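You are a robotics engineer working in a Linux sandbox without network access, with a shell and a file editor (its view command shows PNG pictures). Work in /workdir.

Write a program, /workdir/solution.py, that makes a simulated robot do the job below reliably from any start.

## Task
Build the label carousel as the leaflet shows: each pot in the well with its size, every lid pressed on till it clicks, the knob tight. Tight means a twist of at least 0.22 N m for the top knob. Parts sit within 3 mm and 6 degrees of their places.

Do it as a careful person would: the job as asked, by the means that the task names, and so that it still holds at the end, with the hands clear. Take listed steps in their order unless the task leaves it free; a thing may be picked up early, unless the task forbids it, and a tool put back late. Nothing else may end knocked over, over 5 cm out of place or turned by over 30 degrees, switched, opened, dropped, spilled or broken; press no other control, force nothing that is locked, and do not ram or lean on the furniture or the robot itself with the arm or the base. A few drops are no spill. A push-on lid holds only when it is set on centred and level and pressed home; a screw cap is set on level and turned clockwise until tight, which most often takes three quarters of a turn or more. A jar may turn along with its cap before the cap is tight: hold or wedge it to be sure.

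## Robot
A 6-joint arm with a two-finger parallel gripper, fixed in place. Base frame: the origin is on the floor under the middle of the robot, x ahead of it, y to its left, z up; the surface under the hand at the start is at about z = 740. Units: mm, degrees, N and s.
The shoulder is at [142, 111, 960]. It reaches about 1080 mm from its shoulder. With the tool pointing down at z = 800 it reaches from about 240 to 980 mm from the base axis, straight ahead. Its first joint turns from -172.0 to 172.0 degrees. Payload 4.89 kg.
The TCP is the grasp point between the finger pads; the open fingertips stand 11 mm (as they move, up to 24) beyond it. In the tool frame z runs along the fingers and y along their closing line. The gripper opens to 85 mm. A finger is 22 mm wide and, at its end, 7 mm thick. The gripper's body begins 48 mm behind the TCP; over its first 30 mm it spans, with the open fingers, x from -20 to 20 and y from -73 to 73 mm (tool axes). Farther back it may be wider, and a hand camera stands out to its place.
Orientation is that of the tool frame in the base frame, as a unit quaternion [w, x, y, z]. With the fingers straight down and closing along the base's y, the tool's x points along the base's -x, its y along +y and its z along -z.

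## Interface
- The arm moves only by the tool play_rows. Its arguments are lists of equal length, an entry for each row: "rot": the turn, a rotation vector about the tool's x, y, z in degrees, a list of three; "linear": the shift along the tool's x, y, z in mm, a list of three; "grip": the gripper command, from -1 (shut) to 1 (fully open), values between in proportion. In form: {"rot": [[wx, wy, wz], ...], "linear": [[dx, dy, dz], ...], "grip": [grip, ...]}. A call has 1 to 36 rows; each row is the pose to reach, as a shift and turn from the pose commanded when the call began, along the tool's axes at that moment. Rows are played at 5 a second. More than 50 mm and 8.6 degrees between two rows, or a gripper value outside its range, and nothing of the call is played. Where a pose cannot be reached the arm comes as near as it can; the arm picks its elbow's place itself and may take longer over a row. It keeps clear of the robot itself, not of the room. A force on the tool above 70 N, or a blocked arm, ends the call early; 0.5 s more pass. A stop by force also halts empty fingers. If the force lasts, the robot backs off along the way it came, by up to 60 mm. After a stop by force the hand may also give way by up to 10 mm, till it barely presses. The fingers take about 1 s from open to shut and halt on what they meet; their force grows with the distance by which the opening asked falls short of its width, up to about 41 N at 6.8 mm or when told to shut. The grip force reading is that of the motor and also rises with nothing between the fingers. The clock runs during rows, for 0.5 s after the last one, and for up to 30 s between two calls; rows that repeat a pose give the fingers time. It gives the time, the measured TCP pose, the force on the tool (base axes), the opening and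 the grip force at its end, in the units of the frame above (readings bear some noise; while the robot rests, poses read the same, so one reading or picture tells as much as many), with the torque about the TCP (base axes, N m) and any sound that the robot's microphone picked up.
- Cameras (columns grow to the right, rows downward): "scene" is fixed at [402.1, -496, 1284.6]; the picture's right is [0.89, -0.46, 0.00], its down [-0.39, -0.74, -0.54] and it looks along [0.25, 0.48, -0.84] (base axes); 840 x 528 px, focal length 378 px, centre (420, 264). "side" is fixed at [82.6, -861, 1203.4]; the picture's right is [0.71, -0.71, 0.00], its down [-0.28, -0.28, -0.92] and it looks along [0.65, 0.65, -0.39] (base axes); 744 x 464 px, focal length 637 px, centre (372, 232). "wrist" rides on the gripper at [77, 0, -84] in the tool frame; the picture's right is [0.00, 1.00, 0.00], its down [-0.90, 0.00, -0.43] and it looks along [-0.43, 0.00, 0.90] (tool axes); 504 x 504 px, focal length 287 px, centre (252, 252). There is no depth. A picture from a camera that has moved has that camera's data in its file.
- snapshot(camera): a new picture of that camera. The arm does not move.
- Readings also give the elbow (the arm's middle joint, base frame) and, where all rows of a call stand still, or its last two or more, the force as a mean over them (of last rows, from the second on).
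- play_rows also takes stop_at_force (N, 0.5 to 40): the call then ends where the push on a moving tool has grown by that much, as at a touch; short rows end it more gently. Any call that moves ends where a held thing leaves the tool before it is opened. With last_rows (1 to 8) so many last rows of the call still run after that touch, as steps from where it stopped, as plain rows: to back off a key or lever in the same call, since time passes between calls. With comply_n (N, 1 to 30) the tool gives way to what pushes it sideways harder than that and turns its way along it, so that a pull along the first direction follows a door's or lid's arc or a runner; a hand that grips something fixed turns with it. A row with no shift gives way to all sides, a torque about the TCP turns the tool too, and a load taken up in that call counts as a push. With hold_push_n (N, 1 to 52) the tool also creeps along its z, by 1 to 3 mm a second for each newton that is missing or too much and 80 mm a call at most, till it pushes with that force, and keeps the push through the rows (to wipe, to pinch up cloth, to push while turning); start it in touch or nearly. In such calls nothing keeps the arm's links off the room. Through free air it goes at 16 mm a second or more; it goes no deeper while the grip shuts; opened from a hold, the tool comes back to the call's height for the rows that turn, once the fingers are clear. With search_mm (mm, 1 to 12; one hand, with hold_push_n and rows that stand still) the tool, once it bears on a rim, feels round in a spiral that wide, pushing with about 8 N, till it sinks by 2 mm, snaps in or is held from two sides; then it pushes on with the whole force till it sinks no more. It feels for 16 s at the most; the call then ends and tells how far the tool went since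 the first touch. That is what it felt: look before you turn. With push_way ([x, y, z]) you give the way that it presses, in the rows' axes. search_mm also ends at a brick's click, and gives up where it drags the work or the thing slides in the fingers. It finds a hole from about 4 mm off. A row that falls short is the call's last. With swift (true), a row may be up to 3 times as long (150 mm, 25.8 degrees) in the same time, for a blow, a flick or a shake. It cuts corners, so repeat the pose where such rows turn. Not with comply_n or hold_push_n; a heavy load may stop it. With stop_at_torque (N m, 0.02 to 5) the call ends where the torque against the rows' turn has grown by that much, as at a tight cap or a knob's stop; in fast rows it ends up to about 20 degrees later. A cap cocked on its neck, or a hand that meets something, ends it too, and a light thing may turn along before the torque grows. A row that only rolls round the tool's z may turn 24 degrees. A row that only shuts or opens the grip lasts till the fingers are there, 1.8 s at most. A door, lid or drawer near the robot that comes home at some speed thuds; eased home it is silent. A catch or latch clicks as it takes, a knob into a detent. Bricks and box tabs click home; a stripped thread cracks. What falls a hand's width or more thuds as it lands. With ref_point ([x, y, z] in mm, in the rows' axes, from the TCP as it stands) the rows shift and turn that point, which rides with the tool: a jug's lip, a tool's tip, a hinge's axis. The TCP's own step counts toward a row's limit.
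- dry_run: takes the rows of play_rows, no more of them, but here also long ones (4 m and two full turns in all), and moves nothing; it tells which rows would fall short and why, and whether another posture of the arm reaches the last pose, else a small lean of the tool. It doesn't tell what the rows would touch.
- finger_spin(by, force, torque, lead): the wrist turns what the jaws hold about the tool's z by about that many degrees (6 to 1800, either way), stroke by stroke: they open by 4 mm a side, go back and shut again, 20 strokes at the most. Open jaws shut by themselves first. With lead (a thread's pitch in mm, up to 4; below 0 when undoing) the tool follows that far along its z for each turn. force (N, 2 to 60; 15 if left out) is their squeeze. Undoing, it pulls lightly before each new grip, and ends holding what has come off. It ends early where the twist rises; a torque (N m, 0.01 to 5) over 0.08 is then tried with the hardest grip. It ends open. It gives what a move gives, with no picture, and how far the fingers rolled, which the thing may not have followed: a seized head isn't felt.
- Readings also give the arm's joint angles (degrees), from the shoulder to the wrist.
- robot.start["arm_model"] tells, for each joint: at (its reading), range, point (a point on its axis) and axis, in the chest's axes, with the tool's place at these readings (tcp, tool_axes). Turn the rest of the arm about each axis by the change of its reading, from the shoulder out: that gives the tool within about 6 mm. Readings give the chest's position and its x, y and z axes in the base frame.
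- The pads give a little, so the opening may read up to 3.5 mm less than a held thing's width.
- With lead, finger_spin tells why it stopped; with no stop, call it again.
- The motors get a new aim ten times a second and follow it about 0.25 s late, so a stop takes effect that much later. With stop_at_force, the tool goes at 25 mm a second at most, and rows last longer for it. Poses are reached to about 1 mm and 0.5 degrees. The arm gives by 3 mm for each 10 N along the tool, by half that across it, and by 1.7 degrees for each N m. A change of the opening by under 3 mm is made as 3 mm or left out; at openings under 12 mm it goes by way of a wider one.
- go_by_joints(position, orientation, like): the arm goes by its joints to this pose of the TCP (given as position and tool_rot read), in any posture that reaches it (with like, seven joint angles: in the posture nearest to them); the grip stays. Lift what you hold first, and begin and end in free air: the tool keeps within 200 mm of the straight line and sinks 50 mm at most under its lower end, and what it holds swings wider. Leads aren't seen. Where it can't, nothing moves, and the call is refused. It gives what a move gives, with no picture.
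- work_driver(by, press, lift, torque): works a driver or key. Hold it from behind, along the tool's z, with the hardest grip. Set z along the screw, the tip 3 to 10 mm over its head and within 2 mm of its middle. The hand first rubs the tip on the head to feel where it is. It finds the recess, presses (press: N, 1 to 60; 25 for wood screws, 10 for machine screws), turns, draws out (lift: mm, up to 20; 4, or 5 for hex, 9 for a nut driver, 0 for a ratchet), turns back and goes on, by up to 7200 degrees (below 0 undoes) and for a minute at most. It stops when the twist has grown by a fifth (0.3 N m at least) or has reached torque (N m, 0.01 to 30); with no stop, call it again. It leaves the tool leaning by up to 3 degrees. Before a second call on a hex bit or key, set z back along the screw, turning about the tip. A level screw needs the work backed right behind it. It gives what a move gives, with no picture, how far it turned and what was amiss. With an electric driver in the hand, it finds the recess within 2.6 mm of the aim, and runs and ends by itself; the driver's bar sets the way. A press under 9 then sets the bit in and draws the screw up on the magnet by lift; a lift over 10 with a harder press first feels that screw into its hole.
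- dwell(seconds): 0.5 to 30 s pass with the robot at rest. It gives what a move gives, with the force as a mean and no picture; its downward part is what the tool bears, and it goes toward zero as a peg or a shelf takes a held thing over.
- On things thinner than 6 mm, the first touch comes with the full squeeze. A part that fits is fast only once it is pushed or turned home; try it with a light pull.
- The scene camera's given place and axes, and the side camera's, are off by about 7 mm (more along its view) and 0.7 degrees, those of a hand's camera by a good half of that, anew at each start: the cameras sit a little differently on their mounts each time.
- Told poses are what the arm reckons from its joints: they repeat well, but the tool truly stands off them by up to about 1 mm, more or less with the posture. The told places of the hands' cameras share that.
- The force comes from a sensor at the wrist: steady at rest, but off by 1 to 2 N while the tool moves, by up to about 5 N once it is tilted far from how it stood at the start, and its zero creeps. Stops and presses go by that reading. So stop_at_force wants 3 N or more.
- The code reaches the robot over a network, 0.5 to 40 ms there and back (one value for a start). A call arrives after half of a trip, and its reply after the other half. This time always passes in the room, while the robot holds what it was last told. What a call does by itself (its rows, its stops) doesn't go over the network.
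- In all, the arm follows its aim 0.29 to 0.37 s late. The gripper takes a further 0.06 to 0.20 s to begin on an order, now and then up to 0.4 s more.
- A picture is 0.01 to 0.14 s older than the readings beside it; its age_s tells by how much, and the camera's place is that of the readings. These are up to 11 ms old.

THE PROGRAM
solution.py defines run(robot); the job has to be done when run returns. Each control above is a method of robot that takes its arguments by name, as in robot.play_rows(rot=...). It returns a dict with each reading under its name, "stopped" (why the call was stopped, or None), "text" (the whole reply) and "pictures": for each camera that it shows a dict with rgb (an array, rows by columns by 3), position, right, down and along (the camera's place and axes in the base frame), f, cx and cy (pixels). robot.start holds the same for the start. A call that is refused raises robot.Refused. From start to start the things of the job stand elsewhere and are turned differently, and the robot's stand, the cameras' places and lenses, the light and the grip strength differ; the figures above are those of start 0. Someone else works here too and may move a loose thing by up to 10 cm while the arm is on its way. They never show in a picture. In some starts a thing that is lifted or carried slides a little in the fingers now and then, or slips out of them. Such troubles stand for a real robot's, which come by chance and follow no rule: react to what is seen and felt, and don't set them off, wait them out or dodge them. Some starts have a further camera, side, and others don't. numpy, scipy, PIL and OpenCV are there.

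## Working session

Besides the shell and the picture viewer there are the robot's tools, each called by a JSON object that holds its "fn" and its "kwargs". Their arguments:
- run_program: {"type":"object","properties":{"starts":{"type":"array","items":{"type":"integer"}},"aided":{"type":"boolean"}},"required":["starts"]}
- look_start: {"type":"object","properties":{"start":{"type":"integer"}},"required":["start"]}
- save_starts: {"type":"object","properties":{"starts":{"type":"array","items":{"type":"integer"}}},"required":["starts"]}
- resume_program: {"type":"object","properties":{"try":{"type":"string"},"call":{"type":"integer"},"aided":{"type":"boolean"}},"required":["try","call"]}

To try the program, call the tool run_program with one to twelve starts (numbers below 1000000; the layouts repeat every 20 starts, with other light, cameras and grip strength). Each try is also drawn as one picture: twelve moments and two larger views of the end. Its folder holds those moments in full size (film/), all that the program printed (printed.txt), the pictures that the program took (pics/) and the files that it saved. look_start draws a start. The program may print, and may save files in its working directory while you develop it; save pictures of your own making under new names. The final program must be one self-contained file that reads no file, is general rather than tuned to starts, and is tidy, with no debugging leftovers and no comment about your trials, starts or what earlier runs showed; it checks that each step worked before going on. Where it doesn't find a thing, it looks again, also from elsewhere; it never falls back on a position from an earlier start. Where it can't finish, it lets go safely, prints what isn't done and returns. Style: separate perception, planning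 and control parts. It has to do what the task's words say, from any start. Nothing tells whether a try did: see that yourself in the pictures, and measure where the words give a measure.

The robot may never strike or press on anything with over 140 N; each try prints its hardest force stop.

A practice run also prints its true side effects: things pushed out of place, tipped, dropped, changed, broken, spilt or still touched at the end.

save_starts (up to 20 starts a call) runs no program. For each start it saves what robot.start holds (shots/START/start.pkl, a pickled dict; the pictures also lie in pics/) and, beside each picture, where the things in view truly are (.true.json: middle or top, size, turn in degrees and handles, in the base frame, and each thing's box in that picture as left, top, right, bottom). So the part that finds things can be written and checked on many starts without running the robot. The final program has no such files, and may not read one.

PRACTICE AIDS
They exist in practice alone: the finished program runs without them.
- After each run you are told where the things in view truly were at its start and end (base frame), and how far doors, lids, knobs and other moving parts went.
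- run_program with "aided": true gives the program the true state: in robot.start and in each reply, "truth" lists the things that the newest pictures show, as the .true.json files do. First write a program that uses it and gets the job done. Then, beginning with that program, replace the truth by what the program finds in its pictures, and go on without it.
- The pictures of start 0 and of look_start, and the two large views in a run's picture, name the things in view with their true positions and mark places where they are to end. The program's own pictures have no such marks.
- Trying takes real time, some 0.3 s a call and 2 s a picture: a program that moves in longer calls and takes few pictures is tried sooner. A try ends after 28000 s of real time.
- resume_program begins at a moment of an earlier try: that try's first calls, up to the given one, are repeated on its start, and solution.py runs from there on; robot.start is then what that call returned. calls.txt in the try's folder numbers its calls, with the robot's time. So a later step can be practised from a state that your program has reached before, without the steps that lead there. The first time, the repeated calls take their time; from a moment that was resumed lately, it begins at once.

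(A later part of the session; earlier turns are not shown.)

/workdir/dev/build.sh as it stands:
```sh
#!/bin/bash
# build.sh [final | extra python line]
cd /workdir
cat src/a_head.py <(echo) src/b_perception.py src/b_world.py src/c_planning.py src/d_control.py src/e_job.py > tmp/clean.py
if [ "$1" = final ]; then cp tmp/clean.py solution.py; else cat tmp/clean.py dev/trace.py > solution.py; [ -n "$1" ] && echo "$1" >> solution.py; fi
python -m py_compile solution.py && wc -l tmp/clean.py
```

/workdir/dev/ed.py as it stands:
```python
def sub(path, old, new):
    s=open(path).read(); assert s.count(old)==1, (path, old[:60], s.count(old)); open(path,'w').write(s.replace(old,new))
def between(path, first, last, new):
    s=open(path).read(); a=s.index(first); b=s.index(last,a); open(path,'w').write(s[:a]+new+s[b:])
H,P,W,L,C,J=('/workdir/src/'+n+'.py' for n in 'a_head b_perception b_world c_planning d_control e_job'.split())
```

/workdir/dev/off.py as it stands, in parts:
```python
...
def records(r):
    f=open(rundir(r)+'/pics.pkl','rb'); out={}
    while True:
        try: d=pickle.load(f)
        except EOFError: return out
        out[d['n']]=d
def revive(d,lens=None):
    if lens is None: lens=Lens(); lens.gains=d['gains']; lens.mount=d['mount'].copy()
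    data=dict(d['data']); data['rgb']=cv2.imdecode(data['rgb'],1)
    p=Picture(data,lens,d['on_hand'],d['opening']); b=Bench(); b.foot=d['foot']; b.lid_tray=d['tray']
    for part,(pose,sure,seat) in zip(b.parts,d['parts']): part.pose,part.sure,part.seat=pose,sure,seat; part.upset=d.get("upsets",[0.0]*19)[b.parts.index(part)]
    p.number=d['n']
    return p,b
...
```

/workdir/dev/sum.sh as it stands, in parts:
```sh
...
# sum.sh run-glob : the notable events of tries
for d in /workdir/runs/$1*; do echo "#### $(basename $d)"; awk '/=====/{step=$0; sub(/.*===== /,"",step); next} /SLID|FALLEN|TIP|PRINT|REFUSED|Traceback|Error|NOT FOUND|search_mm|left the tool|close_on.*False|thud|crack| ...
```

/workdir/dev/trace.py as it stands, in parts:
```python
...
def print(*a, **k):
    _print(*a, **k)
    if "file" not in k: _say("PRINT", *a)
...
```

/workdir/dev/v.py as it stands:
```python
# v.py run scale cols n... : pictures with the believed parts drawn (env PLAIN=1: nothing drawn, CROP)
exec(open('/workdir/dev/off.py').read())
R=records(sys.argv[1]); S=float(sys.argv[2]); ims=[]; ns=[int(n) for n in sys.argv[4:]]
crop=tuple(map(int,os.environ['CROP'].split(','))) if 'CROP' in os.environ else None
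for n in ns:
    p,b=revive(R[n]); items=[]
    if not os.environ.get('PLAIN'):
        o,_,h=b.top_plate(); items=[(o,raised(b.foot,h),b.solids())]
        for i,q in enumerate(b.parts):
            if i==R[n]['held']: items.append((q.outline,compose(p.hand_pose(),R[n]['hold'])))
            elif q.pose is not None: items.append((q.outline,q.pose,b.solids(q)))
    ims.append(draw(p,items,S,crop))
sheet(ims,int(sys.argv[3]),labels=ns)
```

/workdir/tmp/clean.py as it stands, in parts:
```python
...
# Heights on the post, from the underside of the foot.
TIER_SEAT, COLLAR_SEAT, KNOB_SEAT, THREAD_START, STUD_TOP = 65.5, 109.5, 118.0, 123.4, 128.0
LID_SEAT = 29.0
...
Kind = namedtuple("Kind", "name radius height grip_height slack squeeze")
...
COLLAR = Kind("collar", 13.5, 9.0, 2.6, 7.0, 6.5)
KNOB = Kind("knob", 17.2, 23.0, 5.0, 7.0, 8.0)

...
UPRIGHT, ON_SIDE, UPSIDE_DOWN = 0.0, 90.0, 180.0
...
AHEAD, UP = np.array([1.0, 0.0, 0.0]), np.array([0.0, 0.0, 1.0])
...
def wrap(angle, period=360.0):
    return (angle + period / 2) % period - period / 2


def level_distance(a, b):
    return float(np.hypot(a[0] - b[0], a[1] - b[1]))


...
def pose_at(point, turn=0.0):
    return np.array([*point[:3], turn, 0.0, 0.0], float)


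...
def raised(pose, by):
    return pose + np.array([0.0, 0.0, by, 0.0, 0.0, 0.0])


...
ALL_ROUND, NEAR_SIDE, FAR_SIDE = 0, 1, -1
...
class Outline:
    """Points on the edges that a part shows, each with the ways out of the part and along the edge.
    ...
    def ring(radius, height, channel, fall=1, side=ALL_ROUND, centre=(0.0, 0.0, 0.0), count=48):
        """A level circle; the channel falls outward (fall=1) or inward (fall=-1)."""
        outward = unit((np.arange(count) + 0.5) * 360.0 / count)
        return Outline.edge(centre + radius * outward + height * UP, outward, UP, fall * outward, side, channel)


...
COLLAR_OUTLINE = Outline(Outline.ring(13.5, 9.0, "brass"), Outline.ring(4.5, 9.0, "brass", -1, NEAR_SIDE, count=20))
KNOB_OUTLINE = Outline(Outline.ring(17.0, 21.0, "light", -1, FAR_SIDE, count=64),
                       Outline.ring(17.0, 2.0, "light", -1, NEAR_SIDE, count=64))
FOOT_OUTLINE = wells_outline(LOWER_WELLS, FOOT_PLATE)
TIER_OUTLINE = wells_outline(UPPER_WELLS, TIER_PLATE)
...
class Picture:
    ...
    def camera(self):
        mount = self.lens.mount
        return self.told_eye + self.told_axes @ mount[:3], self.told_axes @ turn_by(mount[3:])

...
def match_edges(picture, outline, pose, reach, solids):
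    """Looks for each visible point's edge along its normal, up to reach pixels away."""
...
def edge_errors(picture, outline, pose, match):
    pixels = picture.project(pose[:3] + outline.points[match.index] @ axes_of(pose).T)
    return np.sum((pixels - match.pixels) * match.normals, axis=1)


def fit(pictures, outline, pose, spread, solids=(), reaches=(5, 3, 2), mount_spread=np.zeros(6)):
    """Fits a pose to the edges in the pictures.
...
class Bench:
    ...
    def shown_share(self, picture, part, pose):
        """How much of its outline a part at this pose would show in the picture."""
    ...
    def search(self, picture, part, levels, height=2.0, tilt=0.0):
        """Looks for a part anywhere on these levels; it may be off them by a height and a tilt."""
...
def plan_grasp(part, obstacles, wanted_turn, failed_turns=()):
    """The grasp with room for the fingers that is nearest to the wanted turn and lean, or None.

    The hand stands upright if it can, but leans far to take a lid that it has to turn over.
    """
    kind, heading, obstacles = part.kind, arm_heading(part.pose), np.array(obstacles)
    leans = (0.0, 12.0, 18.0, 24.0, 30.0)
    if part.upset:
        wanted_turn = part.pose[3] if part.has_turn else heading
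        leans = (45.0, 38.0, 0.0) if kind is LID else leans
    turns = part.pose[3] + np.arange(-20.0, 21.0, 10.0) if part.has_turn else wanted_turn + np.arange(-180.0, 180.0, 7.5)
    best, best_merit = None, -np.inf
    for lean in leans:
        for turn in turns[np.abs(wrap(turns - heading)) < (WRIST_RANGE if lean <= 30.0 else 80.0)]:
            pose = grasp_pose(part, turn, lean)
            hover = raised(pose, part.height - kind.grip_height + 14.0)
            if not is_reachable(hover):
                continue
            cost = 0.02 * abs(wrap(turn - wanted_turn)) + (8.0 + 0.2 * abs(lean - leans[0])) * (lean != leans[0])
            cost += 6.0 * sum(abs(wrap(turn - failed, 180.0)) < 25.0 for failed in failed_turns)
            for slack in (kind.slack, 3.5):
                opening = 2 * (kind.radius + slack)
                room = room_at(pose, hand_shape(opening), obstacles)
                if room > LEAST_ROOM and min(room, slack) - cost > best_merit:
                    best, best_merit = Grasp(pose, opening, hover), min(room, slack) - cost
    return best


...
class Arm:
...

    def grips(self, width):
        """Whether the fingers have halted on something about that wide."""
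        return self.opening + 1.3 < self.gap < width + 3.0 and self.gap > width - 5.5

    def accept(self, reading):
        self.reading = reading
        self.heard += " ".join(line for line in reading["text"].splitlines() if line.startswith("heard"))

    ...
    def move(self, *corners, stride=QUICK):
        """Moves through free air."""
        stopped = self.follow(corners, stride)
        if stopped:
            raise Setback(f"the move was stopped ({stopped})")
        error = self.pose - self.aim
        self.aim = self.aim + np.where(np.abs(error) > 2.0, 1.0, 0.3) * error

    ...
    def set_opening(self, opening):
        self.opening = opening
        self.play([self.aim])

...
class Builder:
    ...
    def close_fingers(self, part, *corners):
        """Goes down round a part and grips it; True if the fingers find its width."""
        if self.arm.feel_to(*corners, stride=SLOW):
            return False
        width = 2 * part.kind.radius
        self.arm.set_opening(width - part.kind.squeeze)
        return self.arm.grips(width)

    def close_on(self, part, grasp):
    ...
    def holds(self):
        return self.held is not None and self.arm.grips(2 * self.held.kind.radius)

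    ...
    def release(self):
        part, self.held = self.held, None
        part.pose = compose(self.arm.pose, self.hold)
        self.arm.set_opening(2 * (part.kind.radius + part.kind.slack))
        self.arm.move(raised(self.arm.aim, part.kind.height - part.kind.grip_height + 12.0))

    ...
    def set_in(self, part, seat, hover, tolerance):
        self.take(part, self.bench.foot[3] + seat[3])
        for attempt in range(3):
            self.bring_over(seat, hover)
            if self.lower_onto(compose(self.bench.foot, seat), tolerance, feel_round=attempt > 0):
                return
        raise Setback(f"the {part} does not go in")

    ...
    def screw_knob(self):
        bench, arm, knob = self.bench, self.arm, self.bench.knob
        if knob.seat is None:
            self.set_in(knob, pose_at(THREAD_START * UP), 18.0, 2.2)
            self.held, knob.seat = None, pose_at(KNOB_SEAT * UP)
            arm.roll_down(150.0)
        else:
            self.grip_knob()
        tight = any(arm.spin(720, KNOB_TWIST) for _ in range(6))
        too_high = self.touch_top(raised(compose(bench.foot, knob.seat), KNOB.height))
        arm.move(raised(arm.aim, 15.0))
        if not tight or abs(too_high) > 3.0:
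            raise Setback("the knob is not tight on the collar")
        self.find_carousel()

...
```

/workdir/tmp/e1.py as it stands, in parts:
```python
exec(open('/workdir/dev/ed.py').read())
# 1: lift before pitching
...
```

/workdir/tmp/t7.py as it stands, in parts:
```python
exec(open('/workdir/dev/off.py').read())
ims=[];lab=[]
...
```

{"fn": "resume_program", "kwargs": {"try": "022_start24", "call": 252}}

```text
start 24: the program ran to its end; ended at 403 s after 13 calls; force stops 0; side effects: none; picture: runs/023_start24/film.png
truly, at the start (base frame, mm): carousel foot middle [644.0, -281.0, 804.0], turned -88.0 degrees; upper tier middle [860.0, -281.0, 762.0], turned -94.0 degrees; label pot middle [705.0, -35.0, 762.0], turned -109.0 degrees; label pot middle [625.0, -117.0, 762.0], turned -75.0 degrees; label pot middle [785.0, 47.0, 762.0], turned -90.0 degrees; label pot middle [625.0, 47.0, 762.0], turned -108.0 degrees; label pot middle [785.0, -35.0, 762.0], turned -94.0 degrees; label pot middle [625.0, -35.0, 762.0], turned -75.0 degrees; label pot middle [705.0, -117.0, 762.0], turned -106.0 degrees; label pot middle [705.0, 47.0, 762.0], turned -67.0 degrees; collar middle [625.0, -443.0, 748.0], turned -90.0 degrees; pot lid middle [625.0, -525.0, 749.0], turned 180.0 degrees; pot lid middle [625.0, -607.0, 749.0], turned 180.0 degrees; pot lid middle [705.0, -443.0, 749.0], turned 180.0 degrees; pot lid middle [705.0, -525.0, 749.0], turned 180.0 degrees; pot lid middle [705.0, -607.0, 749.0], turned 180.0 degrees
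truly, at the end (base frame, mm): carousel foot middle [644.0, -281.0, 804.0], turned -88.0 degrees; upper tier middle [644.0, -281.0, 828.0], turned -88.0 degrees; label pot middle [603.0, -243.0, 772.0], turned -109.0 degrees; label pot middle [607.0, -322.0, 772.0], turned -75.0 degrees; label pot middle [686.0, -319.0, 772.0], turned -91.0 degrees; label pot middle [682.0, -241.0, 772.0], turned -108.0 degrees; label pot middle [785.0, -35.0, 762.0], turned -94.0 degrees; label pot middle [625.0, -35.0, 762.0], turned -75.0 degrees; label pot middle [705.0, -117.0, 762.0], turned -106.0 degrees; label pot middle [705.0, 47.0, 762.0], turned -67.0 degrees; collar middle [644.0, -281.0, 854.0], turned -90.0 degrees; pot lid middle [686.0, -319.0, 788.0], turned 171.0 degrees; pot lid middle [682.0, -241.0, 788.0], turned 142.0 degrees; pot lid middle [607.0, -322.0, 788.0], turned 158.0 degrees; pot lid middle [603.0, -243.0, 788.0], turned -148.0 degrees; pot lid middle [705.0, -607.0, 749.0], turned -180.0 degrees
[ 7.85300000e+02 -1.16900000e+02  8.00000000e+02  1.94786887e+00
 -2.25221315e-01 -2.33011269e-01]
top 765.3373028164705 0.7
floor 743.7373028164704 1.2
```

```bash
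cd /workdir; ls runs/023_start24/pics; python - <<'EOF'
import cv2,glob,numpy as np
fs=sorted(glob.glob('/workdir/runs/023_start24/pics/*wrist*.png'))[-2:]
ims=[]
for f in fs:
    im=cv2.imread(f)[200:330,190:320]; im=np.clip((im/255.)**0.55*300,0,255).astype(np.uint8)
    ims.append(cv2.resize(im,None,fx=5,fy=5,interpolation=cv2.INTER_CUBIC))
cv2.imwrite('/workdir/tmp/a.png',np.hstack(ims))
EOF
```

```text
302_wrist.json
302_wrist.png
304_wrist.json
304_wrist.png
```

View /workdir/tmp/a.png

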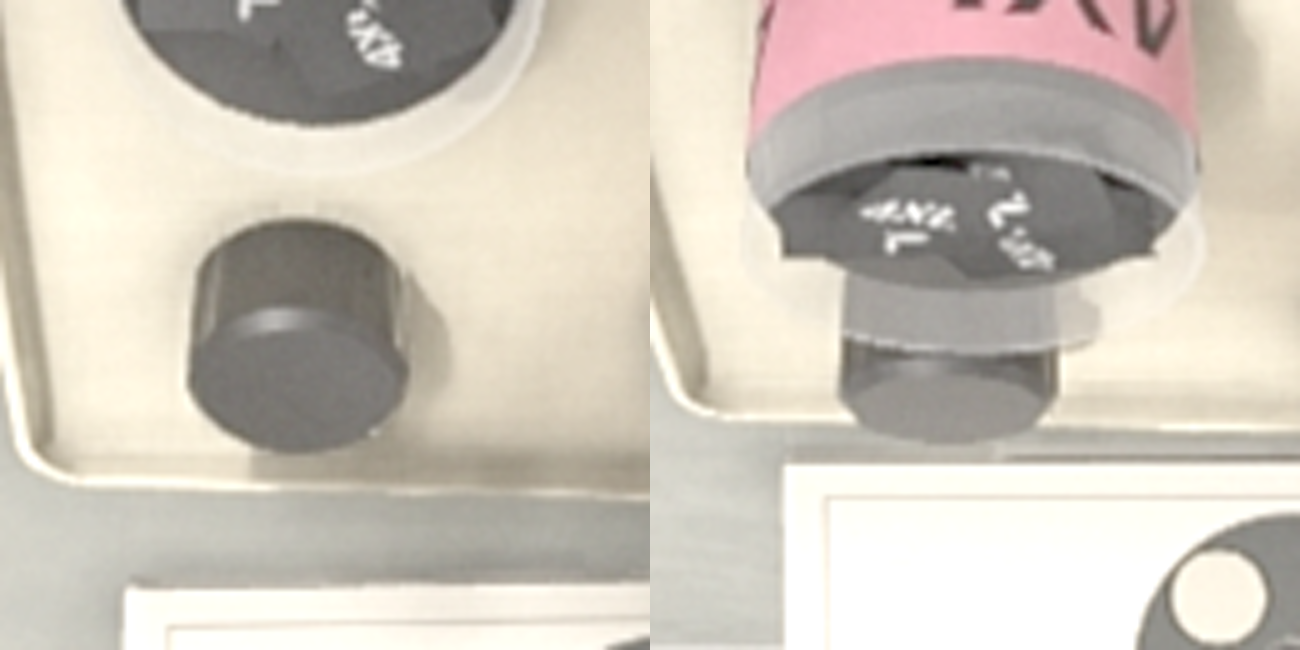

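```bash
cd /workdir; cat > tmp/t8.py <<'EOF'
exec(open('/workdir/dev/off.py').read())
import re
cases=[]
for d in sorted(glob.glob('/workdir/runs/017_*')+glob.glob('/workdir/runs/022_*')):
    L=open(d+'/log.txt').read()
    k=L[L.index('===== knob'):]
    m=re.search(r'fit <measure> pics\[(\d+), (\d+)\] \[([^\]]*)\]',k)
    c=re.search(r'fit <close_on> pics\[(\d+)\]',k)
    R=records(d); ps=[revive(R[int(n)])[0] for n in (m[1],m[2],c[1])]; b=revive(R[int(m[1])])[1]
    pose=np.array(m[3].split(),float)
    # further views of the knob from earlier pictures
    extra=[]
    for n in R:
        if n<int(m[1]) and n>20 and R[n]['held'] is None:
            p,bb=revive(R[n])
            if bb.knob.pose is not None and level_distance(bb.knob.pose,pose)<5 and bb.shown_share(p,bb.knob,pose)>0.95 and np.linalg.norm(p.camera()[0]-pose[:3])<300: extra.append(p)
    cases.append((d[-7:],ps,extra[:6],pose_at([*pose[:2],b.table+4])))
    del R
pickle.dump(1,open('/dev/null','wb'))
def outline(q): return Outline(Outline.ring(q[0], q[1], "light", -1, FAR_SIDE, count=64), Outline.ring(q[2], q[3], "light", -1, NEAR_SIDE, count=64))
q=np.array([16.6,20,16.6,0.5])
for it in range(4):
    o=outline(q); data=[]
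    for name,ps,ex,pose in cases:
        pics=ps[:2]+ex
        pose=fit(pics,o,pose,(3,3,0,0,0,0),reaches=(4,2,2)).pose
        data.append((pics,pose,[match_edges(p,o,pose,2,()) for p in pics]))
    def err(v):
        o=outline(v[:4]); out=[]
        for i,(pics,pose,ms) in enumerate(data):
            pp=pose+np.r_[v[4+2*i:6+2*i],0,0,0,0]
            out+=[edge_errors(p,o,pp,m) for p,m in zip(pics,ms)]
        return np.concatenate(out)
    r=least_squares(err,np.r_[q,np.zeros(2*len(data))],loss='soft_l1',f_scale=0.4); q=r.x[:4]; print(q,np.median(np.abs(r.fun)))
o=outline(q)
for (name,ps,ex,pose),dd in zip(cases,data):
    s=fit(ps[:2],o,pose,(4,4,4,0,5,5),reaches=(8,4,2)); s2=fit(ps[2:],o,dd[1],(3,3,0,0,0,0),reaches=(8,4,2))
    print(name,len(ex),dd[1][:3],s.pose-dd[1],round(s.support,2),'| close',(s2.pose-dd[1])[:2],round(s2.support,2),'old',(pose-dd[1])[:2])
EOF
python tmp/t8.py
```

```text
[16.87 19.32 16.77  0.78] 0.23253590268621321
[16.88 19.3  16.82  0.88] 0.2390988195212978
[16.88 19.29 16.84  0.91] 0.24117781792810464
[16.88 19.29 16.85  0.92] 0.24193429990822635
start33 1 [ 734.73 -217.99  744.13] [ 0.21  0.17 -0.58  0.    0.26  0.44] 0.95 | close [0.14 0.13] 0.93 old [1.27 0.09]
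start34 0 [ 685.31 -118.    744.13] [-0.19  0.02  0.38  0.    0.05 -0.06] 0.98 | close [ 0.1  -1.14] 0.82 old [0.89 0.  ]
start35 2 [727.    32.21 743.4 ] [-0.39  0.16  0.31  0.    0.71  1.04] 0.98 | close [0.16 0.56] 0.91 old [0.7  0.19]
start36 1 [ 719.29 -171.4   743.84] [-0.02  0.16  0.05  0.    0.11  0.89] 0.94 | close [0.18 0.63] 0.89 old [1.11 0.1 ]
start37 0 [168.91 610.28 743.75] [ 0.03  0.11 -0.14  0.    0.26 -0.19] 0.99 | close [1.   0.28] 0.96 old [-0.11  1.22]
start38 0 [734.78 -17.73 743.53] [-0.12 -0.06  0.45  0.   -0.33 -0.89] 0.98 | close [ 0.12 -0.09] 0.85 old [ 1.02 -0.07]
start39 1 [217.2  635.46 743.98] [ 0.07 -0.25 -0.05  0.   -1.5  -0.34] 0.98 | close [ 0.08 -0.08] 0.96 old [0.1  0.74]
start40 1 [785.85 -67.13 745.09] [ 0.2  -0.14 -0.34  0.   -0.12 -0.51] 0.95 | close [0.21 0.18] 0.83 old [ 1.35 -0.27]
start41 1 [ 684.26 -166.27  744.35] [ 0.15  0.08 -0.97  0.    0.82  1.66] 0.95 | close [ 0.23 -0.61] 0.95 old [ 1.24 -0.13]
start42 1 [ 734.42 -216.4   744.2 ] [-0.52 -0.02  0.22  0.   -0.36  2.27] 0.97 | close [0.09 1.32] 0.93 old [ 0.58 -0.1 ]
start43 0 [ 702.69 -118.69  744.09] [ 0.74 -0.17 -1.36  0.   -0.64  0.34] 0.98 | close [0.28 0.22] 0.91 old [ 1.81 -0.21]
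start44 1 [ 784.93 -116.98  744.15] [-0.63  0.14  0.68  0.    0.33  2.27] 0.97 | close [-0.11 -0.16] 0.8 old [0.37 0.18]
start22 1 [ 734.95 -216.44  744.14] [ 0.19 -0.03 -0.49  0.   -0.52  0.29] 0.99 | close [-0.02 -0.09] 0.89 old [1.15 0.04]
start24 1 [ 784.33 -117.35  743.26] [-0.17 -0.09 -0.08  0.   -0.15  1.51] 0.98 | close [-0.31  0.38] 0.89 old [ 0.87 -0.05]
start25 2 [219.38 608.21 743.77] [ 0.    0.05  0.05  0.   -2.04  0.23] 0.96 | close [0.67 0.52] 0.93 old [0.02 1.09]
start27 1 [167.62 635.85 743.71] [ 0.06 -0.24  0.17  0.   -0.52 -0.15] 0.98 | close [1.14 0.02] 0.89 old [0.08 0.85]
start29 1 [ 733.67 -217.82  743.84] [-0.24  0.09 -0.2   0.   -0.13  2.08] 0.97 | close [-0.02 -1.09] 0.87 old [0.83 0.12]
start30 0 [264.35 635.5  743.7 ] [ 0.04 -0.16  0.24  0.   -0.27 -0.21] 0.99 | close [-0.31  0.43] 1.0 old [0.05 1.  ]
```

```bash
cd /workdir; awk '/===== knob/{f=1} /===== pink pot/{f=0} f' runs/022_start30/log.txt | grep -E "^\[(36[4-9]|38[2-5]|39[5-9]|40[0-3]|44[2-9]|450|479|48[0-7]) " | grep -v "snap\|update\|track" | cut -c1-170; python dev/v.py runs/022_start30 0.8 4 367 385 398 400 445 447 482 484
```

```text
[364  580.0] fit <measure> pics[359, 364] [332.3 592.2 743.5   0.    3.6 -11.5] d[-0.1 -1.4 -1.1  0.   1.5 -0.9] s0.64 (0.0s)
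[364  580.0] fit <measure> pics[359, 364] [332.3 592.2 743.5   0.    3.6 -11.5] d[-0.  0.  0.  0.  0.  0.] s0.62 (0.0s)
[364  580.0] fit <measure> pics[364] [332.4 592.4 743.5   0.    3.6 -11.5] d[0.1 0.2 0.  0.  0.  0. ] s0.58 (0.0s)
[365  582.8]   play n11 {'stop_at_force': 4.0} [327.5 592.2 771.1  75.9   2.2 -10.7] F [-0.79, -0.41, 1.23] Tz 0.03 gap 48.3 0.1
[366  584.9]   play n1  [327.5 591.8 771.9  76.    2.2 -10.5] F [-0.5, -0.5, 3.16] Tz 0.15 gap 30.0 8.8
[367  584.9] fit <close_on> pics[367] [332.3 589.5 743.5   0.    3.6 -11.5] d[-0.1 -2.9  0.   0.   0.   0. ] s0.22 (0.0s)
[367  584.9] fit <pose_in_hand> pics[367] [ -5.3   0.3 -20.1  -0.1  -0.6  -3. ] d[-4.6  0.   9.2  0.   0.  -1.4] s0.28 (0.0s)
[367  584.9] close_on knob True hold [ -0.7   0.3 -29.3  -0.1  -0.6  -1.6] (0.1s)
[368  588.6]   play n15  [436.4 497.8 910.5  90.6  -1.6   0.5] F [-0.09, -0.09, 0.96] Tz 0.02 gap 27.0 0.1
[369  588.6] PRINT knob: the knob has slipped out
[382  607.7] fit <measure> pics[377, 382] [395.6 596.8 738.4   0.   -1.3  -0.4] d[ 0.4 -1.4 -1.3  0.  -1.3 -0.4] s0.73 (0.0s)
[382  607.7] fit <measure> pics[377, 382] [395.  597.7 739.7   0.    0.    0. ] d[-0.5  0.9  0.   0.   0.   0. ] s0.57 (0.0s)
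[382  607.7] fit <measure> pics[382] [395.1 597.9 739.7   0.    0.    0. ] d[0.  0.2 0.  0.  0.  0. ] s0.56 (0.0s)
[383  610.6]   play n11 {'stop_at_force': 4.0} [394.2 599.2 769.5 -59.5 -15.7  -9.2] F [-0.52, -0.17, 2.65] Tz 0.05 gap 48.3 0.0
[384  612.4]   play n1  [394.3 599.1 769.6 -59.5 -15.4  -8.8] F [-0.87, -0.3, 3.04] Tz 0.06 gap 33.8 29.3
[385  612.4] fit <close_on> pics[385] [394.9 597.7 739.7   0.    0.    0. ] d[-0.2 -0.1  0.   0.   0.   0. ] s0.69 (0.0s)
[385  612.4] fit <pose_in_hand> pics[385] [ -6.8   0.2 -29.4  -0.    0.1  17.1] d[ 0.3 -0.1 -0.4  0.   0.  -0.7] s0.77 (0.0s)
[385  612.4] close_on knob True hold [ -7.1   0.3 -29.1  -0.    0.   17.8] (0.1s)
[395  628.8] fit <measure> pics[393, 395] [428.5 725.8 737.4 -59.5   0.1  -0. ] d[-0.   1.4 -2.3  0.   0.1 -0. ] s0.99 (0.0s)
[395  628.8] fit <measure> pics[393, 395] [428.5 724.5 739.7 -59.5   0.    0. ] d[ 0.  -1.3  0.   0.   0.   0. ] s0.93 (0.0s)
[395  628.8] fit <measure> pics[395] [428.5 724.6 739.7 -59.5   0.    0. ] d[-0.   0.1  0.   0.   0.   0. ] s0.89 (0.0s)
[396  631.7]   play n11 {'stop_at_force': 4.0} [428.5 724.5 767.8  90.9   0.2  -0.3] F [-0.07, 0.3, 1.34] Tz 0.0 gap 48.6 0.1
[397  633.8]   play n1  [428.5 724.5 767.7  90.9  -0.3  -0. ] F [0.28, 0.11, 1.57] Tz 0.03 gap 33.8 28.9
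[398  633.8] fit <close_on> pics[398] [428.4 724.9 739.7 -59.5   0.    0. ] d[-0.1  0.2  0.   0.   0.   0. ] s0.58 (0.0s)
[398  633.8] fit <pose_in_hand> pics[398] [  1.4   0.3 -30.3   0.    0.   -0.5] d[ 1.3  0.  -2.2  0.   0.  -0.3] s1.00 (0.0s)
[398  633.8] close_on knob True hold [  0.2   0.3 -28.1   0.    0.   -0.3] (0.0s)
[399  638.2]   play n19  [435.4 495.4 909.5  90.8  -0.3  -0. ] F [-0.16, -0.01, 0.93] Tz 0.02 gap 33.8 29.2
[400  638.2] fit <pose_in_hand> pics[400] [  1.5   0.2 -30.2   0.    0.   -1.1] d[ 0.  -0.   0.1  0.   0.  -0.6] s0.79 (0.0s)
[401  641.0]   play n16 {'stop_at_force': 4.0} [436.  495.6 894.3  90.9  -0.3  -0. ] F [-0.6, 0.4, 2.3] Tz 0.03 gap 33.8 29.0 stopped in row 11: the force on the tool cha
[402  642.0]   play n2  [436.  495.6 894.3  90.9  -0.2  -0. ] F [-1.2, -0.7, 6.0] Tz 0.03 gap 33.8 29.2
[403  642.8]   play n1  [436.  495.6 894.3  90.9  -0.3  -0. ] F [-0.6, 0.1, 1.9] Tz 0.03 gap 33.8 28.7
[403  642.8] height_over 3.1 off [ 0.1 -0.2] (0.0s)
[442  700.4] fit <measure> pics[438, 442] [592.2 475.9 742.2  90.    1.9  -1.1] d[ 0.2  0.9 -1.5  0.   1.9 -1.1] s0.59 (0.0s)
[442  700.4] fit <measure> pics[438, 442] [592.2 475.1 743.7  90.    0.    0. ] d[ 0.  -0.8  0.   0.   0.   0. ] s0.54 (0.0s)
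[442  700.4] fit <measure> pics[442] [592.2 475.1 743.7  90.    0.    0. ] d[-0.1  0.   0.   0.   0.   0. ] s0.52 (0.0s)
[443  703.3]   play n11 {'stop_at_force': 4.0} [592.4 475.4 771.9  90.    0.    0.3] F [0.16, -0.09, 1.53] Tz 0.03 gap 48.6 0.1
[444  705.3]   play n1  [592.3 475.4 772.   90.    0.    0.3] F [0.07, -0.17, 1.61] Tz 0.03 gap 33.4 28.8
[445  705.3] fit <close_on> pics[445] [591.8 474.9 743.7  90.    0.    0. ] d[-0.4 -0.2  0.   0.   0.   0. ] s0.58 (0.0s)
[445  705.3] fit <pose_in_hand> pics[445] [  0.5   0.3 -30.8  -0.   -0.3   2.2] d[ 0.8  0.1 -2.3  0.  -0.   2.2] s0.74 (0.0s)
[445  705.3] close_on knob True hold [ -0.4   0.2 -28.5  -0.   -0.2   0. ] (0.0s)
[446  709.2]   play n16  [434.3 494.8 909.6  90.    0.    0.3] F [-0.32, 0.05, 0.9] Tz 0.0 gap 33.4 29.0
[447  709.2] fit <pose_in_hand> pics[447] [  0.5   0.3 -30.1  -0.   -0.3   0.3] d[ 0.   0.   0.7  0.   0.  -1.9] s0.76 (0.0s)
[448  711.9]   play n16 {'stop_at_force': 4.0} [433.8 494.3 894.4  90.5  -0.    0.2] F [0.4, 0.0, 1.6] Tz -0.01 gap 33.4 28.6 stopped in row 11: the force on the tool cha
[449  713.0]   play n2  [433.7 494.3 894.4  90.5   0.1  -0.2] F [-0.7, -0.6, 5.3] Tz -0.02 gap 33.4 28.8
[450  713.8]   play n1  [433.8 494.3 894.4  90.5   0.   -0.2] F [-2.3, -2.6, 1.6] Tz -0.02 gap 33.4 28.0
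[450  713.8] height_over 2.8 off [ 0.4 -0.4] (0.0s)
[479  760.8] fit <measure> pics[475, 479] [270.3 477.5 741.4  89.7   1.   -0.8] d[ 0.3 -0.6  1.7  0.   1.  -0.8] s0.95 (0.0s)
[479  760.8] fit <measure> pics[475, 479] [270.3 478.2 739.7  89.7   0.    0. ] d[0.  0.7 0.  0.  0.  0. ] s0.95 (0.0s)
[479  760.8] fit <measure> pics[479] [270.7 478.2 739.7  89.7   0.    0. ] d[0.4 0.  0.  0.  0.  0. ] s0.92 (0.0s)
[480  763.6]   play n11 {'stop_at_force': 4.0} [270.6 478.  767.8  67.3  -0.1  -0.1] F [-0.02, 0.28, 1.07] Tz 0.01 gap 48.3 0.0
[481  765.7]   play n1  [270.6 478.  767.9  67.3  -0.1   0.1] F [-0.11, 0.24, 1.26] Tz 0.0 gap 33.8 29.5
[482  765.7] fit <close_on> pics[482] [271.2 478.8 739.7  89.7   0.    0. ] d[0.5 0.6 0.  0.  0.  0. ] s0.63 (0.0s)
[482  765.7] fit <pose_in_hand> pics[482] [ -0.1   0.1 -26.4  -0.   -0.1  -2.4] d[-1.1  0.3  1.8  0.  -0.1 -2.3] s0.89 (0.0s)
[482  765.7] close_on knob True hold [  0.9  -0.3 -28.2  -0.    0.   -0.1] (0.0s)
[483  769.6]   play n16  [429.7 491.7 909.5  89.6   0.1  -0.2] F [0.49, 0.3, 0.9] Tz 0.01 gap 33.8 28.9
[484  769.6] fit <pose_in_hand> pics[484] [ -0.3   0.2 -26.2  -0.   -0.1  -2.7] d[-0.2  0.2  0.2  0.  -0.  -0.3] s0.75 (0.0s)
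[485  772.7]   play n16 {'stop_at_force': 4.0} [430.  491.7 891.7  90.1  -0.3  -0. ] F [-0.4, -0.6, 1.6] Tz 0.02 gap 33.8 28.7 stopped in row 13: the force on the tool ch
[486  773.7]   play n2  [430.  491.7 891.7  90.1  -0.2  -0. ] F [-0.8, -0.9, 5.9] Tz 0.03 gap 33.8 28.8
[487  774.5]   play n1  [430.  491.7 891.7  90.1  -0.3  -0. ] F [-0.1, -0.4, 1.7] Tz 0.02 gap 33.8 28.9
[487  774.5] height_over 0.4 off [-0.3 -0.4] (0.0s)
```

```bash
cd /workdir; cat > tmp/e2.py <<'EOF'
exec(open('/workdir/dev/ed.py').read())
sub(H, 'KNOB = Kind("knob", 17.2, 23.0, 5.0, 7.0, 8.0)', 'KNOB = Kind("knob", 17.0, 22.0, 3.0, 7.0, 7.6)')
sub(H, '''TIER_SEAT, COLLAR_SEAT, KNOB_SEAT, THREAD_START, STUD_TOP = 65.5, 109.5, 118.0, 123.4, 128.0''',
       '''TIER_SEAT, COLLAR_SEAT, KNOB_SEAT, STUD_TOP = 65.5, 109.5, 118.5, 128.0''')
sub(J, "self.set_in(knob, pose_at(THREAD_START * UP), 18.0, 2.2)", "self.set_in(knob, pose_at(STUD_TOP * UP), 14.0, 2.5)")
between(P, "KNOB_OUTLINE = ", "FOOT_OUTLINE", '''KNOB_OUTLINE = Outline(Outline.ring(16.9, 19.3, "light", -1, FAR_SIDE, count=64),
                       Outline.ring(16.85, 0.9, "light", -1, NEAR_SIDE, count=64))
''')
sub(L, "cost += 6.0 * sum(abs(wrap(turn - failed, 180.0)) < 25.0 for failed in failed_turns)",
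       "cost += 6.0 * np.sum(np.cos(np.radians(turn - np.array(failed_turns))) ** 4)")
between(C, "    def grips(self", "    def accept", '''    def grips(self, part):
        """Whether the fingers have halted at the width of a part; one on its side may lie askew between them."""
        excess = self.gap - 2 * part.kind.radius
        return self.gap > self.opening + 1.3 and -5.5 < excess < (12.0 if part.upset == ON_SIDE else 3.0)

''')
sub(J, '''        width = 2 * part.kind.radius
        self.arm.set_opening(width - part.kind.squeeze)
        return self.arm.grips(width)
''', '''        self.arm.set_opening(2 * part.kind.radius - part.kind.squeeze)
        return self.arm.grips(part)
''')
sub(J, "self.arm.grips(2 * self.held.kind.radius)", "self.arm.grips(self.held)")
sub(J, '''        arm.set_opening(2 * (part.kind.radius + part.kind.slack))
        arm.move(raised(arm.aim, 60.0)''', '''        arm.set_opening(arm.gap + 2 * part.kind.slack)
        arm.move(raised(arm.aim, 60.0)''')
EOF
python tmp/e2.py && dev/build.sh 'DROP=dict(pot=.1,lid=.1,collar=.5,knob=.8,tier=.3)'
```

```text
1554 tmp/clean.py
```

{"fn": "run_program", "kwargs": {"starts": [31,32,33,34,35,36]}}

```text
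start 31: the program ran to its end; ended at 763 s after 274 calls; force stops 0; side effects: none; picture: runs/024_start31/film.png
truly, at the start (base frame, mm): carousel foot middle [617.0, -167.0, 804.0], turned -90.0 degrees; upper tier middle [820.0, -181.0, 762.0], turned -93.0 degrees; label pot middle [655.0, 65.0, 762.0], turned -109.0 degrees; label pot middle [575.0, -17.0, 762.0], turned -75.0 degrees; label pot middle [735.0, 147.0, 762.0], turned -90.0 degrees; label pot middle [575.0, 147.0, 762.0], turned -108.0 degrees; label pot middle [735.0, 65.0, 762.0], turned -94.0 degrees; label pot middle [575.0, 65.0, 762.0], turned -75.0 degrees; label pot middle [655.0, -17.0, 762.0], turned -106.0 degrees; label pot middle [655.0, 147.0, 762.0], turned -67.0 degrees; collar middle [575.0, -343.0, 748.0], turned -90.0 degrees; pot lid middle [575.0, -425.0, 749.0], turned 180.0 degrees; pot lid middle [575.0, -507.0, 749.0], turned 180.0 degrees; pot lid middle [655.0, -343.0, 749.0], turned 180.0 degrees; pot lid middle [655.0, -425.0, 749.0], turned 180.0 degrees; pot lid middle [655.0, -507.0, 749.0], turned 180.0 degrees
truly, at the end (base frame, mm): carousel foot middle [617.0, -167.0, 804.0], turned -90.0 degrees; upper tier middle [820.0, -181.0, 762.0], turned -93.0 degrees; label pot middle [577.0, -81.0, 769.0], turned -139.0 degrees; label pot middle [578.0, -207.0, 772.0], turned -76.0 degrees; label pot middle [656.0, -207.0, 772.0], turned -90.0 degrees; label pot middle [656.0, -128.0, 772.0], turned -108.0 degrees; label pot middle [735.0, 65.0, 762.0], turned -94.0 degrees; label pot middle [575.0, 65.0, 762.0], turned -75.0 degrees; label pot middle [655.0, -17.0, 762.0], turned -106.0 degrees; label pot middle [655.0, 147.0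, 762.0], turned -67.0 degrees; collar middle [575.0, -343.0, 748.0], turned -90.0 degrees; pot lid middle [575.0, -425.0, 749.0], turned 180.0 degrees; pot lid middle [575.0, -507.0, 749.0], turned 180.0 degrees; pot lid middle [655.0, -343.0, 749.0], turned 180.0 degrees; pot lid middle [655.0, -425.0, 749.0], turned 180.0 degrees; pot lid middle [655.0, -507.0, 749.0], turned 180.0 degrees
yellow pot: the move was stopped (test drop)
yellow pot: the yellow pot could not be found
yellow pot: the yellow pot could not be found
yellow pot: the yellow pot could not be found
yellow pot: the yellow pot could not be found
yellow pot: the yellow pot could not be found
yellow pot: the yellow pot could not be found
Stopped: 7 attempts failed. Not done: yellow pot, lid of the blue pot, lid of the green pot, lid of the red pot, lid of the yellow pot, upper tier, collar, knob, pink pot, purple pot, teal pot, orange pot, lid of the pink pot, lid of the purple pot, lid of the teal pot, lid of the orange pot.
clock 763.0 calls 274 cpu 379

start 32: the program ran to its end; ended at 846 s after 445 calls; force stops 0; side effects: none; picture: runs/024_start32/film.png
truly, at the start (base frame, mm): carousel foot middle [539.0, -387.0, 804.0], turned -87.0 degrees; upper tier middle [756.0, -375.0, 762.0], turned -91.0 degrees; label pot middle [605.0, -135.0, 762.0], turned -109.0 degrees; label pot middle [525.0, -217.0, 762.0], turned -75.0 degrees; label pot middle [685.0, -53.0, 762.0], turned -90.0 degrees; label pot middle [525.0, -53.0, 762.0], turned -108.0 degrees; label pot middle [685.0, -135.0, 762.0], turned -94.0 degrees; label pot middle [525.0, -135.0, 762.0], turned -75.0 degrees; label pot middle [605.0, -217.0, 762.0], turned -106.0 degrees; label pot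 middle [605.0, -53.0, 762.0], turned -67.0 degrees; collar middle [525.0, -543.0, 748.0], turned -90.0 degrees; pot lid middle [525.0, -625.0, 749.0], turned 180.0 degrees; pot lid middle [525.0, -707.0, 749.0], turned 180.0 degrees; pot lid middle [605.0, -543.0, 749.0], turned 180.0 degrees; pot lid middle [605.0, -625.0, 749.0], turned 180.0 degrees; pot lid middle [605.0, -707.0, 749.0], turned 180.0 degrees
truly, at the end (base frame, mm): carousel foot middle [539.0, -387.0, 804.0], turned -87.0 degrees; upper tier middle [539.0, -387.0, 828.0], turned -87.0 degrees; label pot middle [498.0, -349.0, 772.0], turned -109.0 degrees; label pot middle [501.0, -429.0, 772.0], turned -76.0 degrees; label pot middle [582.0, -425.0, 772.0], turned -90.0 degrees; label pot middle [577.0, -346.0, 772.0], turned -107.0 degrees; label pot middle [498.0, -350.0, 828.0], turned -94.0 degrees; label pot middle [503.0, -429.0, 828.0], turned -75.0 degrees; label pot middle [581.0, -424.0, 828.0], turned -105.0 degrees; label pot middle [577.0, -345.0, 828.0], turned -67.0 degrees; collar middle [539.0, -387.0, 854.0], turned -91.0 degrees; pot lid middle [501.0, -429.0, 788.0], turned 180.0 degrees; pot lid middle [581.0, -424.0, 844.0], turned 172.0 degrees; pot lid middle [582.0, -425.0, 788.0], turned 150.0 degrees; pot lid middle [498.0, -349.0, 788.0], turned -180.0 degrees; pot lid middle [577.0, -345.0, 844.0], turned -173.0 degrees
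red pot: the move was stopped (test drop)
knob: the move was stopped (test drop)
lid of the teal pot: the move was stopped (test drop)
The carousel is built.
clock 845.6 calls 445 cpu 21

start 33: the program ran to its end; ended at 670 s after 239 calls; force stops 0; side effects: none; picture: runs/024_start33/film.png
truly, at the start (base frame, mm): carousel foot middle [604.0, -375.0, 804.0], turned -93.0 degrees; upper tier middle [811.0, -383.0, 762.0], turned -90.0 degrees; label pot middle [655.0, -135.0, 762.0], turned -109.0 degrees; label pot middle [575.0, -217.0, 762.0], turned -75.0 degrees; label pot middle [735.0, -53.0, 762.0], turned -90.0 degrees; label pot middle [575.0, -53.0, 762.0], turned -108.0 degrees; label pot middle [735.0, -135.0, 762.0], turned -94.0 degrees; label pot middle [575.0, -135.0, 762.0], turned -75.0 degrees; label pot middle [655.0, -217.0, 762.0], turned -106.0 degrees; label pot middle [655.0, -53.0, 762.0], turned -67.0 degrees; collar middle [575.0, -543.0, 748.0], turned -90.0 degrees; pot lid middle [575.0, -625.0, 749.0], turned 180.0 degrees; pot lid middle [575.0, -707.0, 749.0], turned 180.0 degrees; pot lid middle [655.0, -543.0, 749.0], turned 180.0 degrees; pot lid middle [655.0, -625.0, 749.0], turned 180.0 degrees; pot lid middle [655.0, -707.0, 749.0], turned 180.0 degrees
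truly, at the end (base frame, mm): carousel foot middle [604.0, -375.0, 804.0], turned -93.0 degrees; upper tier middle [811.0, -383.0, 762.0], turned -90.0 degrees; label pot middle [655.0, -135.0, 762.0], turned -109.0 degrees; label pot middle [521.0, -317.0, 767.0], turned -112.0 degrees; label pot middle [641.0, -418.0, 772.0], turned -90.0 degrees; label pot middle [575.0, -53.0, 762.0], turned -108.0 degrees; label pot middle [735.0, -135.0, 762.0], turned -94.0 degrees; label pot middle [575.0, -135.0, 762.0], turned -75.0 degrees; label pot middle [655.0, -217.0, 762.0], turned -106.0 degrees; label pot middle [655.0, -53.0, 762.0], turned -67.0 degrees; collar middle [575.0, -543.0, 748.0], turned -90.0 degrees; pot lid middle [575.0, -625.0, 749.0], turned 180.0 degrees; pot lid middle [575.0, -707.0, 749.0], turned 180.0 degrees; pot lid middle [655.0, -543.0, 749.0], turned 180.0 degrees; pot lid middle [655.0, -625.0, 749.0], turned 180.0 degrees; pot lid middle [655.0, -707.0, 749.0], turned 180.0 degrees
green pot: the move was stopped (test drop)
green pot: the green pot could not be found
green pot: the green pot could not be found
green pot: the green pot could not be found
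green pot: the green pot could not be found
green pot: the green pot could not be found
green pot: the green pot could not be found
Stopped: 7 attempts failed. Not done: green pot, red pot, yellow pot, lid of the blue pot, lid of the green pot, lid of the red pot, lid of the yellow pot, upper tier, collar, knob, pink pot, purple pot, teal pot, orange pot, lid of the pink pot, lid of the purple pot, lid of the teal pot, lid of the orange pot.
clock 670.2 calls 239 cpu 343

start 34: the program ran to its end; ended at 1158 s after 535 calls; force stops 0; side effects: none; picture: runs/024_start34/film.png
truly, at the start (base frame, mm): carousel foot middle [558.0, -279.0, 804.0], turned -89.0 degrees; upper tier middle [789.0, -285.0, 762.0], turned -84.0 degrees; label pot middle [605.0, -35.0, 762.0], turned -109.0 degrees; label pot middle [525.0, -117.0, 762.0], turned -75.0 degrees; label pot middle [685.0, 47.0, 762.0], turned -90.0 degrees; label pot middle [525.0, 47.0, 762.0], turned -108.0 degrees; label pot middle [685.0, -35.0, 762.0], turned -94.0 degrees; label pot middle [525.0, -35.0, 762.0], turned -75.0 degrees; label pot middle [605.0, -117.0, 762.0], turned -106.0 degrees; label pot middle [605.0, 47.0, 762.0], turned -67.0 degrees; collar middle [525.0, -443.0, 748.0], turned -90.0 degrees; pot lid middle [525.0, -525.0, 749.0], turned 180.0 degrees; pot lid middle [525.0, -607.0, 749.0], turned 180.0 degrees; pot lid middle [605.0, -443.0, 749.0], turned 180.0 degrees; pot lid middle [605.0, -525.0, 749.0], turned 180.0 degrees; pot lid middle [605.0, -607.0, 749.0], turned 180.0 degrees
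truly, at the end (base frame, mm): carousel foot middle [558.0, -280.0, 804.0], turned -89.0 degrees; upper tier middle [558.0, -280.0, 828.0], turned -90.0 degrees; label pot middle [518.0, -241.0, 772.0], turned -107.0 degrees; label pot middle [520.0, -320.0, 772.0], turned -76.0 degrees; label pot middle [599.0, -318.0, 772.0], turned -55.0 degrees; label pot middle [598.0, -240.0, 772.0], turned -114.0 degrees; label pot middle [690.0, -54.0, 762.0], turned -94.0 degrees; label pot middle [561.0, 39.0, 767.0], turned -158.0 degrees; label pot middle [598.0, -319.0, 828.0], turned -105.0 degrees; label pot middle [607.0, 48.0, 762.0], turned -66.0 degrees; collar middle [558.0, -280.0, 854.0], turned -88.0 degrees; pot lid middle [599.0, -318.0, 788.0], turned 180.0 degrees; pot lid middle [518.0, -241.0, 788.0], turned 150.0 degrees; pot lid middle [520.0, -320.0, 788.0], turned -150.0 degrees; pot lid middle [598.0, -240.0, 788.0], turned 180.0 degrees; pot lid middle [605.0, -607.0, 749.0], turned -180.0 degrees
blue pot: the move was stopped (test drop)
red pot: the move was stopped (test drop)
yellow pot: the move was stopped (test drop)
upper tier: the move was stopped (test drop)
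knob: the move was stopped (test drop)
purple pot: the move was stopped (test drop)
purple pot: the purple pot could not be found
purple pot: the purple pot could not be found
purple pot: the purple pot could not be found
purple pot: the purple pot could not be found
purple pot: the purple pot could not be found
purple pot: the purple pot could not be found
Stopped: 7 attempts failed. Not done: purple pot, teal pot, orange pot, lid of the pink pot, lid of the purple pot, lid of the teal pot, lid of the orange pot.
clock 1158.2 calls 535 cpu 293

start 35: the program ran to its end; ended at 995 s after 566 calls; force stops 0; side effects: none; picture: runs/024_start35/film.png
truly, at the start (base frame, mm): carousel foot middle [660.0, -141.0, 804.0], turned -91.0 degrees; upper tier middle [855.0, -130.0, 762.0], turned -90.0 degrees; label pot middle [671.0, 130.0, 762.0], turned -123.0 degrees; label pot middle [573.0, 71.0, 762.0], turned -90.0 degrees; label pot middle [769.0, 190.0, 762.0], turned -104.0 degrees; label pot middle [614.0, 230.0, 762.0], turned -123.0 degrees; label pot middle [748.0, 110.0, 762.0], turned -109.0 degrees; label pot middle [593.0, 150.0, 762.0], turned -90.0 degrees; label pot middle [650.0, 51.0, 762.0], turned -120.0 degrees; label pot middle [691.0, 210.0, 762.0], turned -82.0 degrees; collar middle [625.0, -293.0, 748.0], turned -90.0 degrees; pot lid middle [625.0, -375.0, 749.0], turned 180.0 degrees; pot lid middle [625.0, -457.0, 749.0], turned 180.0 degrees; pot lid middle [705.0, -293.0, 749.0], turned 180.0 degrees; pot lid middle [705.0, -375.0, 749.0], turned 180.0 degrees; pot lid middle [705.0, -457.0, 749.0], turned 180.0 degrees
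truly, at the end (base frame, mm): carousel foot middle [660.0, -141.0, 804.0], turned -91.0 degrees; upper tier middle [660.0, -141.0, 828.0], turned -91.0 degrees; label pot middle [622.0, -101.0, 772.0], turned -123.0 degrees; label pot middle [621.0, -179.0, 772.0], turned -90.0 degrees; label pot middle [698.0, -181.0, 772.0], turned 43.0 degrees; label pot middle [701.0, -102.0, 772.0], turned -123.0 degrees; label pot middle [748.0, 114.0, 762.0], turned -105.0 degrees; label pot middle [593.0, 150.0, 762.0], turned -90.0 degrees; label pot middle [650.0, 51.0, 762.0], turned -120.0 degrees; label pot middle [691.0, 210.0, 762.0], turned -82.0 degrees; collar middle [659.0, -141.0, 854.0], turned -89.0 degrees; pot lid middle [698.0, -181.0, 788.0], turned 115.0 degrees; pot lid middle [701.0, -102.0, 788.0], turned -142.0 degrees; pot lid middle [621.0, -179.0, 788.0], turned -151.0 degrees; pot lid middle [622.0, -101.0, 788.0], turned -179.0 degrees; pot lid middle [705.0, -457.0, 749.0], turned 180.0 degrees
blue pot: the move was stopped (test drop)
lid of the blue pot: the move was stopped (test drop)
lid of the yellow pot: the move was stopped (test drop)
knob: the move was stopped (test drop)
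knob: the knob could not be found
knob: the knob could not be found
knob: the knob could not be found
knob: the knob could not be found
knob: the knob could not be found
knob: the knob could not be found
Stopped: 7 attempts failed. Not done: knob, pink pot, purple pot, teal pot, orange pot, lid of the pink pot, lid of the purple pot, lid of the teal pot, lid of the orange pot.
clock 994.9 calls 566 cpu 159

start 36: the program ran to its end; ended at 1022 s after 555 calls; force stops 0; side effects: none; picture: runs/024_start36/film.png
truly, at the start (base frame, mm): carousel foot middle [605.0, -330.0, 804.0], turned -90.0 degrees; upper tier middle [835.0, -331.0, 762.0], turned -88.0 degrees; label pot middle [645.0, -86.0, 762.0], turned -112.0 degrees; label pot middle [560.0, -162.0, 762.0], turned -79.0 degrees; label pot middle [729.0, -9.0, 762.0], turned -93.0 degrees; label pot middle [570.0, 1.0, 762.0], turned -112.0 degrees; label pot middle [724.0, -90.0, 762.0], turned -98.0 degrees; label pot middle [565.0, -81.0, 762.0], turned -79.0 degrees; label pot middle [640.0, -167.0, 762.0], turned -109.0 degrees; label pot middle [650.0, -4.0, 762.0], turned -71.0 degrees; collar middle [575.0, -493.0, 748.0], turned -90.0 degrees; pot lid middle [575.0, -575.0, 749.0], turned 180.0 degrees; pot lid middle [575.0, -657.0, 749.0], turned 180.0 degrees; pot lid middle [655.0, -493.0, 749.0], turned 180.0 degrees; pot lid middle [655.0, -575.0, 749.0], turned 180.0 degrees; pot lid middle [655.0, -657.0, 749.0], turned 180.0 degrees
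truly, at the end (base frame, mm): carousel foot middle [605.0, -330.0, 804.0], turned -90.0 degrees; upper tier middle [605.0, -330.0, 828.0], turned -90.0 degrees; label pot middle [567.0, -291.0, 772.0], turned -112.0 degrees; label pot middle [566.0, -369.0, 772.0], turned -80.0 degrees; label pot middle [646.0, -370.0, 772.0], turned -94.0 degrees; label pot middle [645.0, -291.0, 772.0], turned -114.0 degrees; label pot middle [566.0, -291.0, 828.0], turned -98.0 degrees; label pot middle [566.0, -369.0, 828.0], turned -72.0 degrees; label pot middle [645.0, -371.0, 828.0], turned -107.0 degrees; label pot middle [645.0, -290.0, 828.0], turned -71.0 degrees; collar middle [605.0, -330.0, 854.0], turned -96.0 degrees; pot lid middle [566.0, -369.0, 788.0], turned 180.0 degrees; pot lid middle [567.0, -291.0, 788.0], turned 173.0 degrees; pot lid middle [646.0, -370.0, 788.0], turned -150.0 degrees; pot lid middle [645.0, -291.0, 788.0], turned -180.0 degrees; pot lid middle [566.0, -369.0, 844.0], turned -180.0 degrees
red pot: the move was stopped (test drop)
lid of the yellow pot: the move was stopped (test drop)
upper tier: the move was stopped (test drop)
collar: the move was stopped (test drop)
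knob: the move was stopped (test drop)
pink pot: the move was stopped (test drop)
purple pot: the move was stopped (test drop)
The carousel is built.
clock 1022.4 calls 555 cpu 37
```

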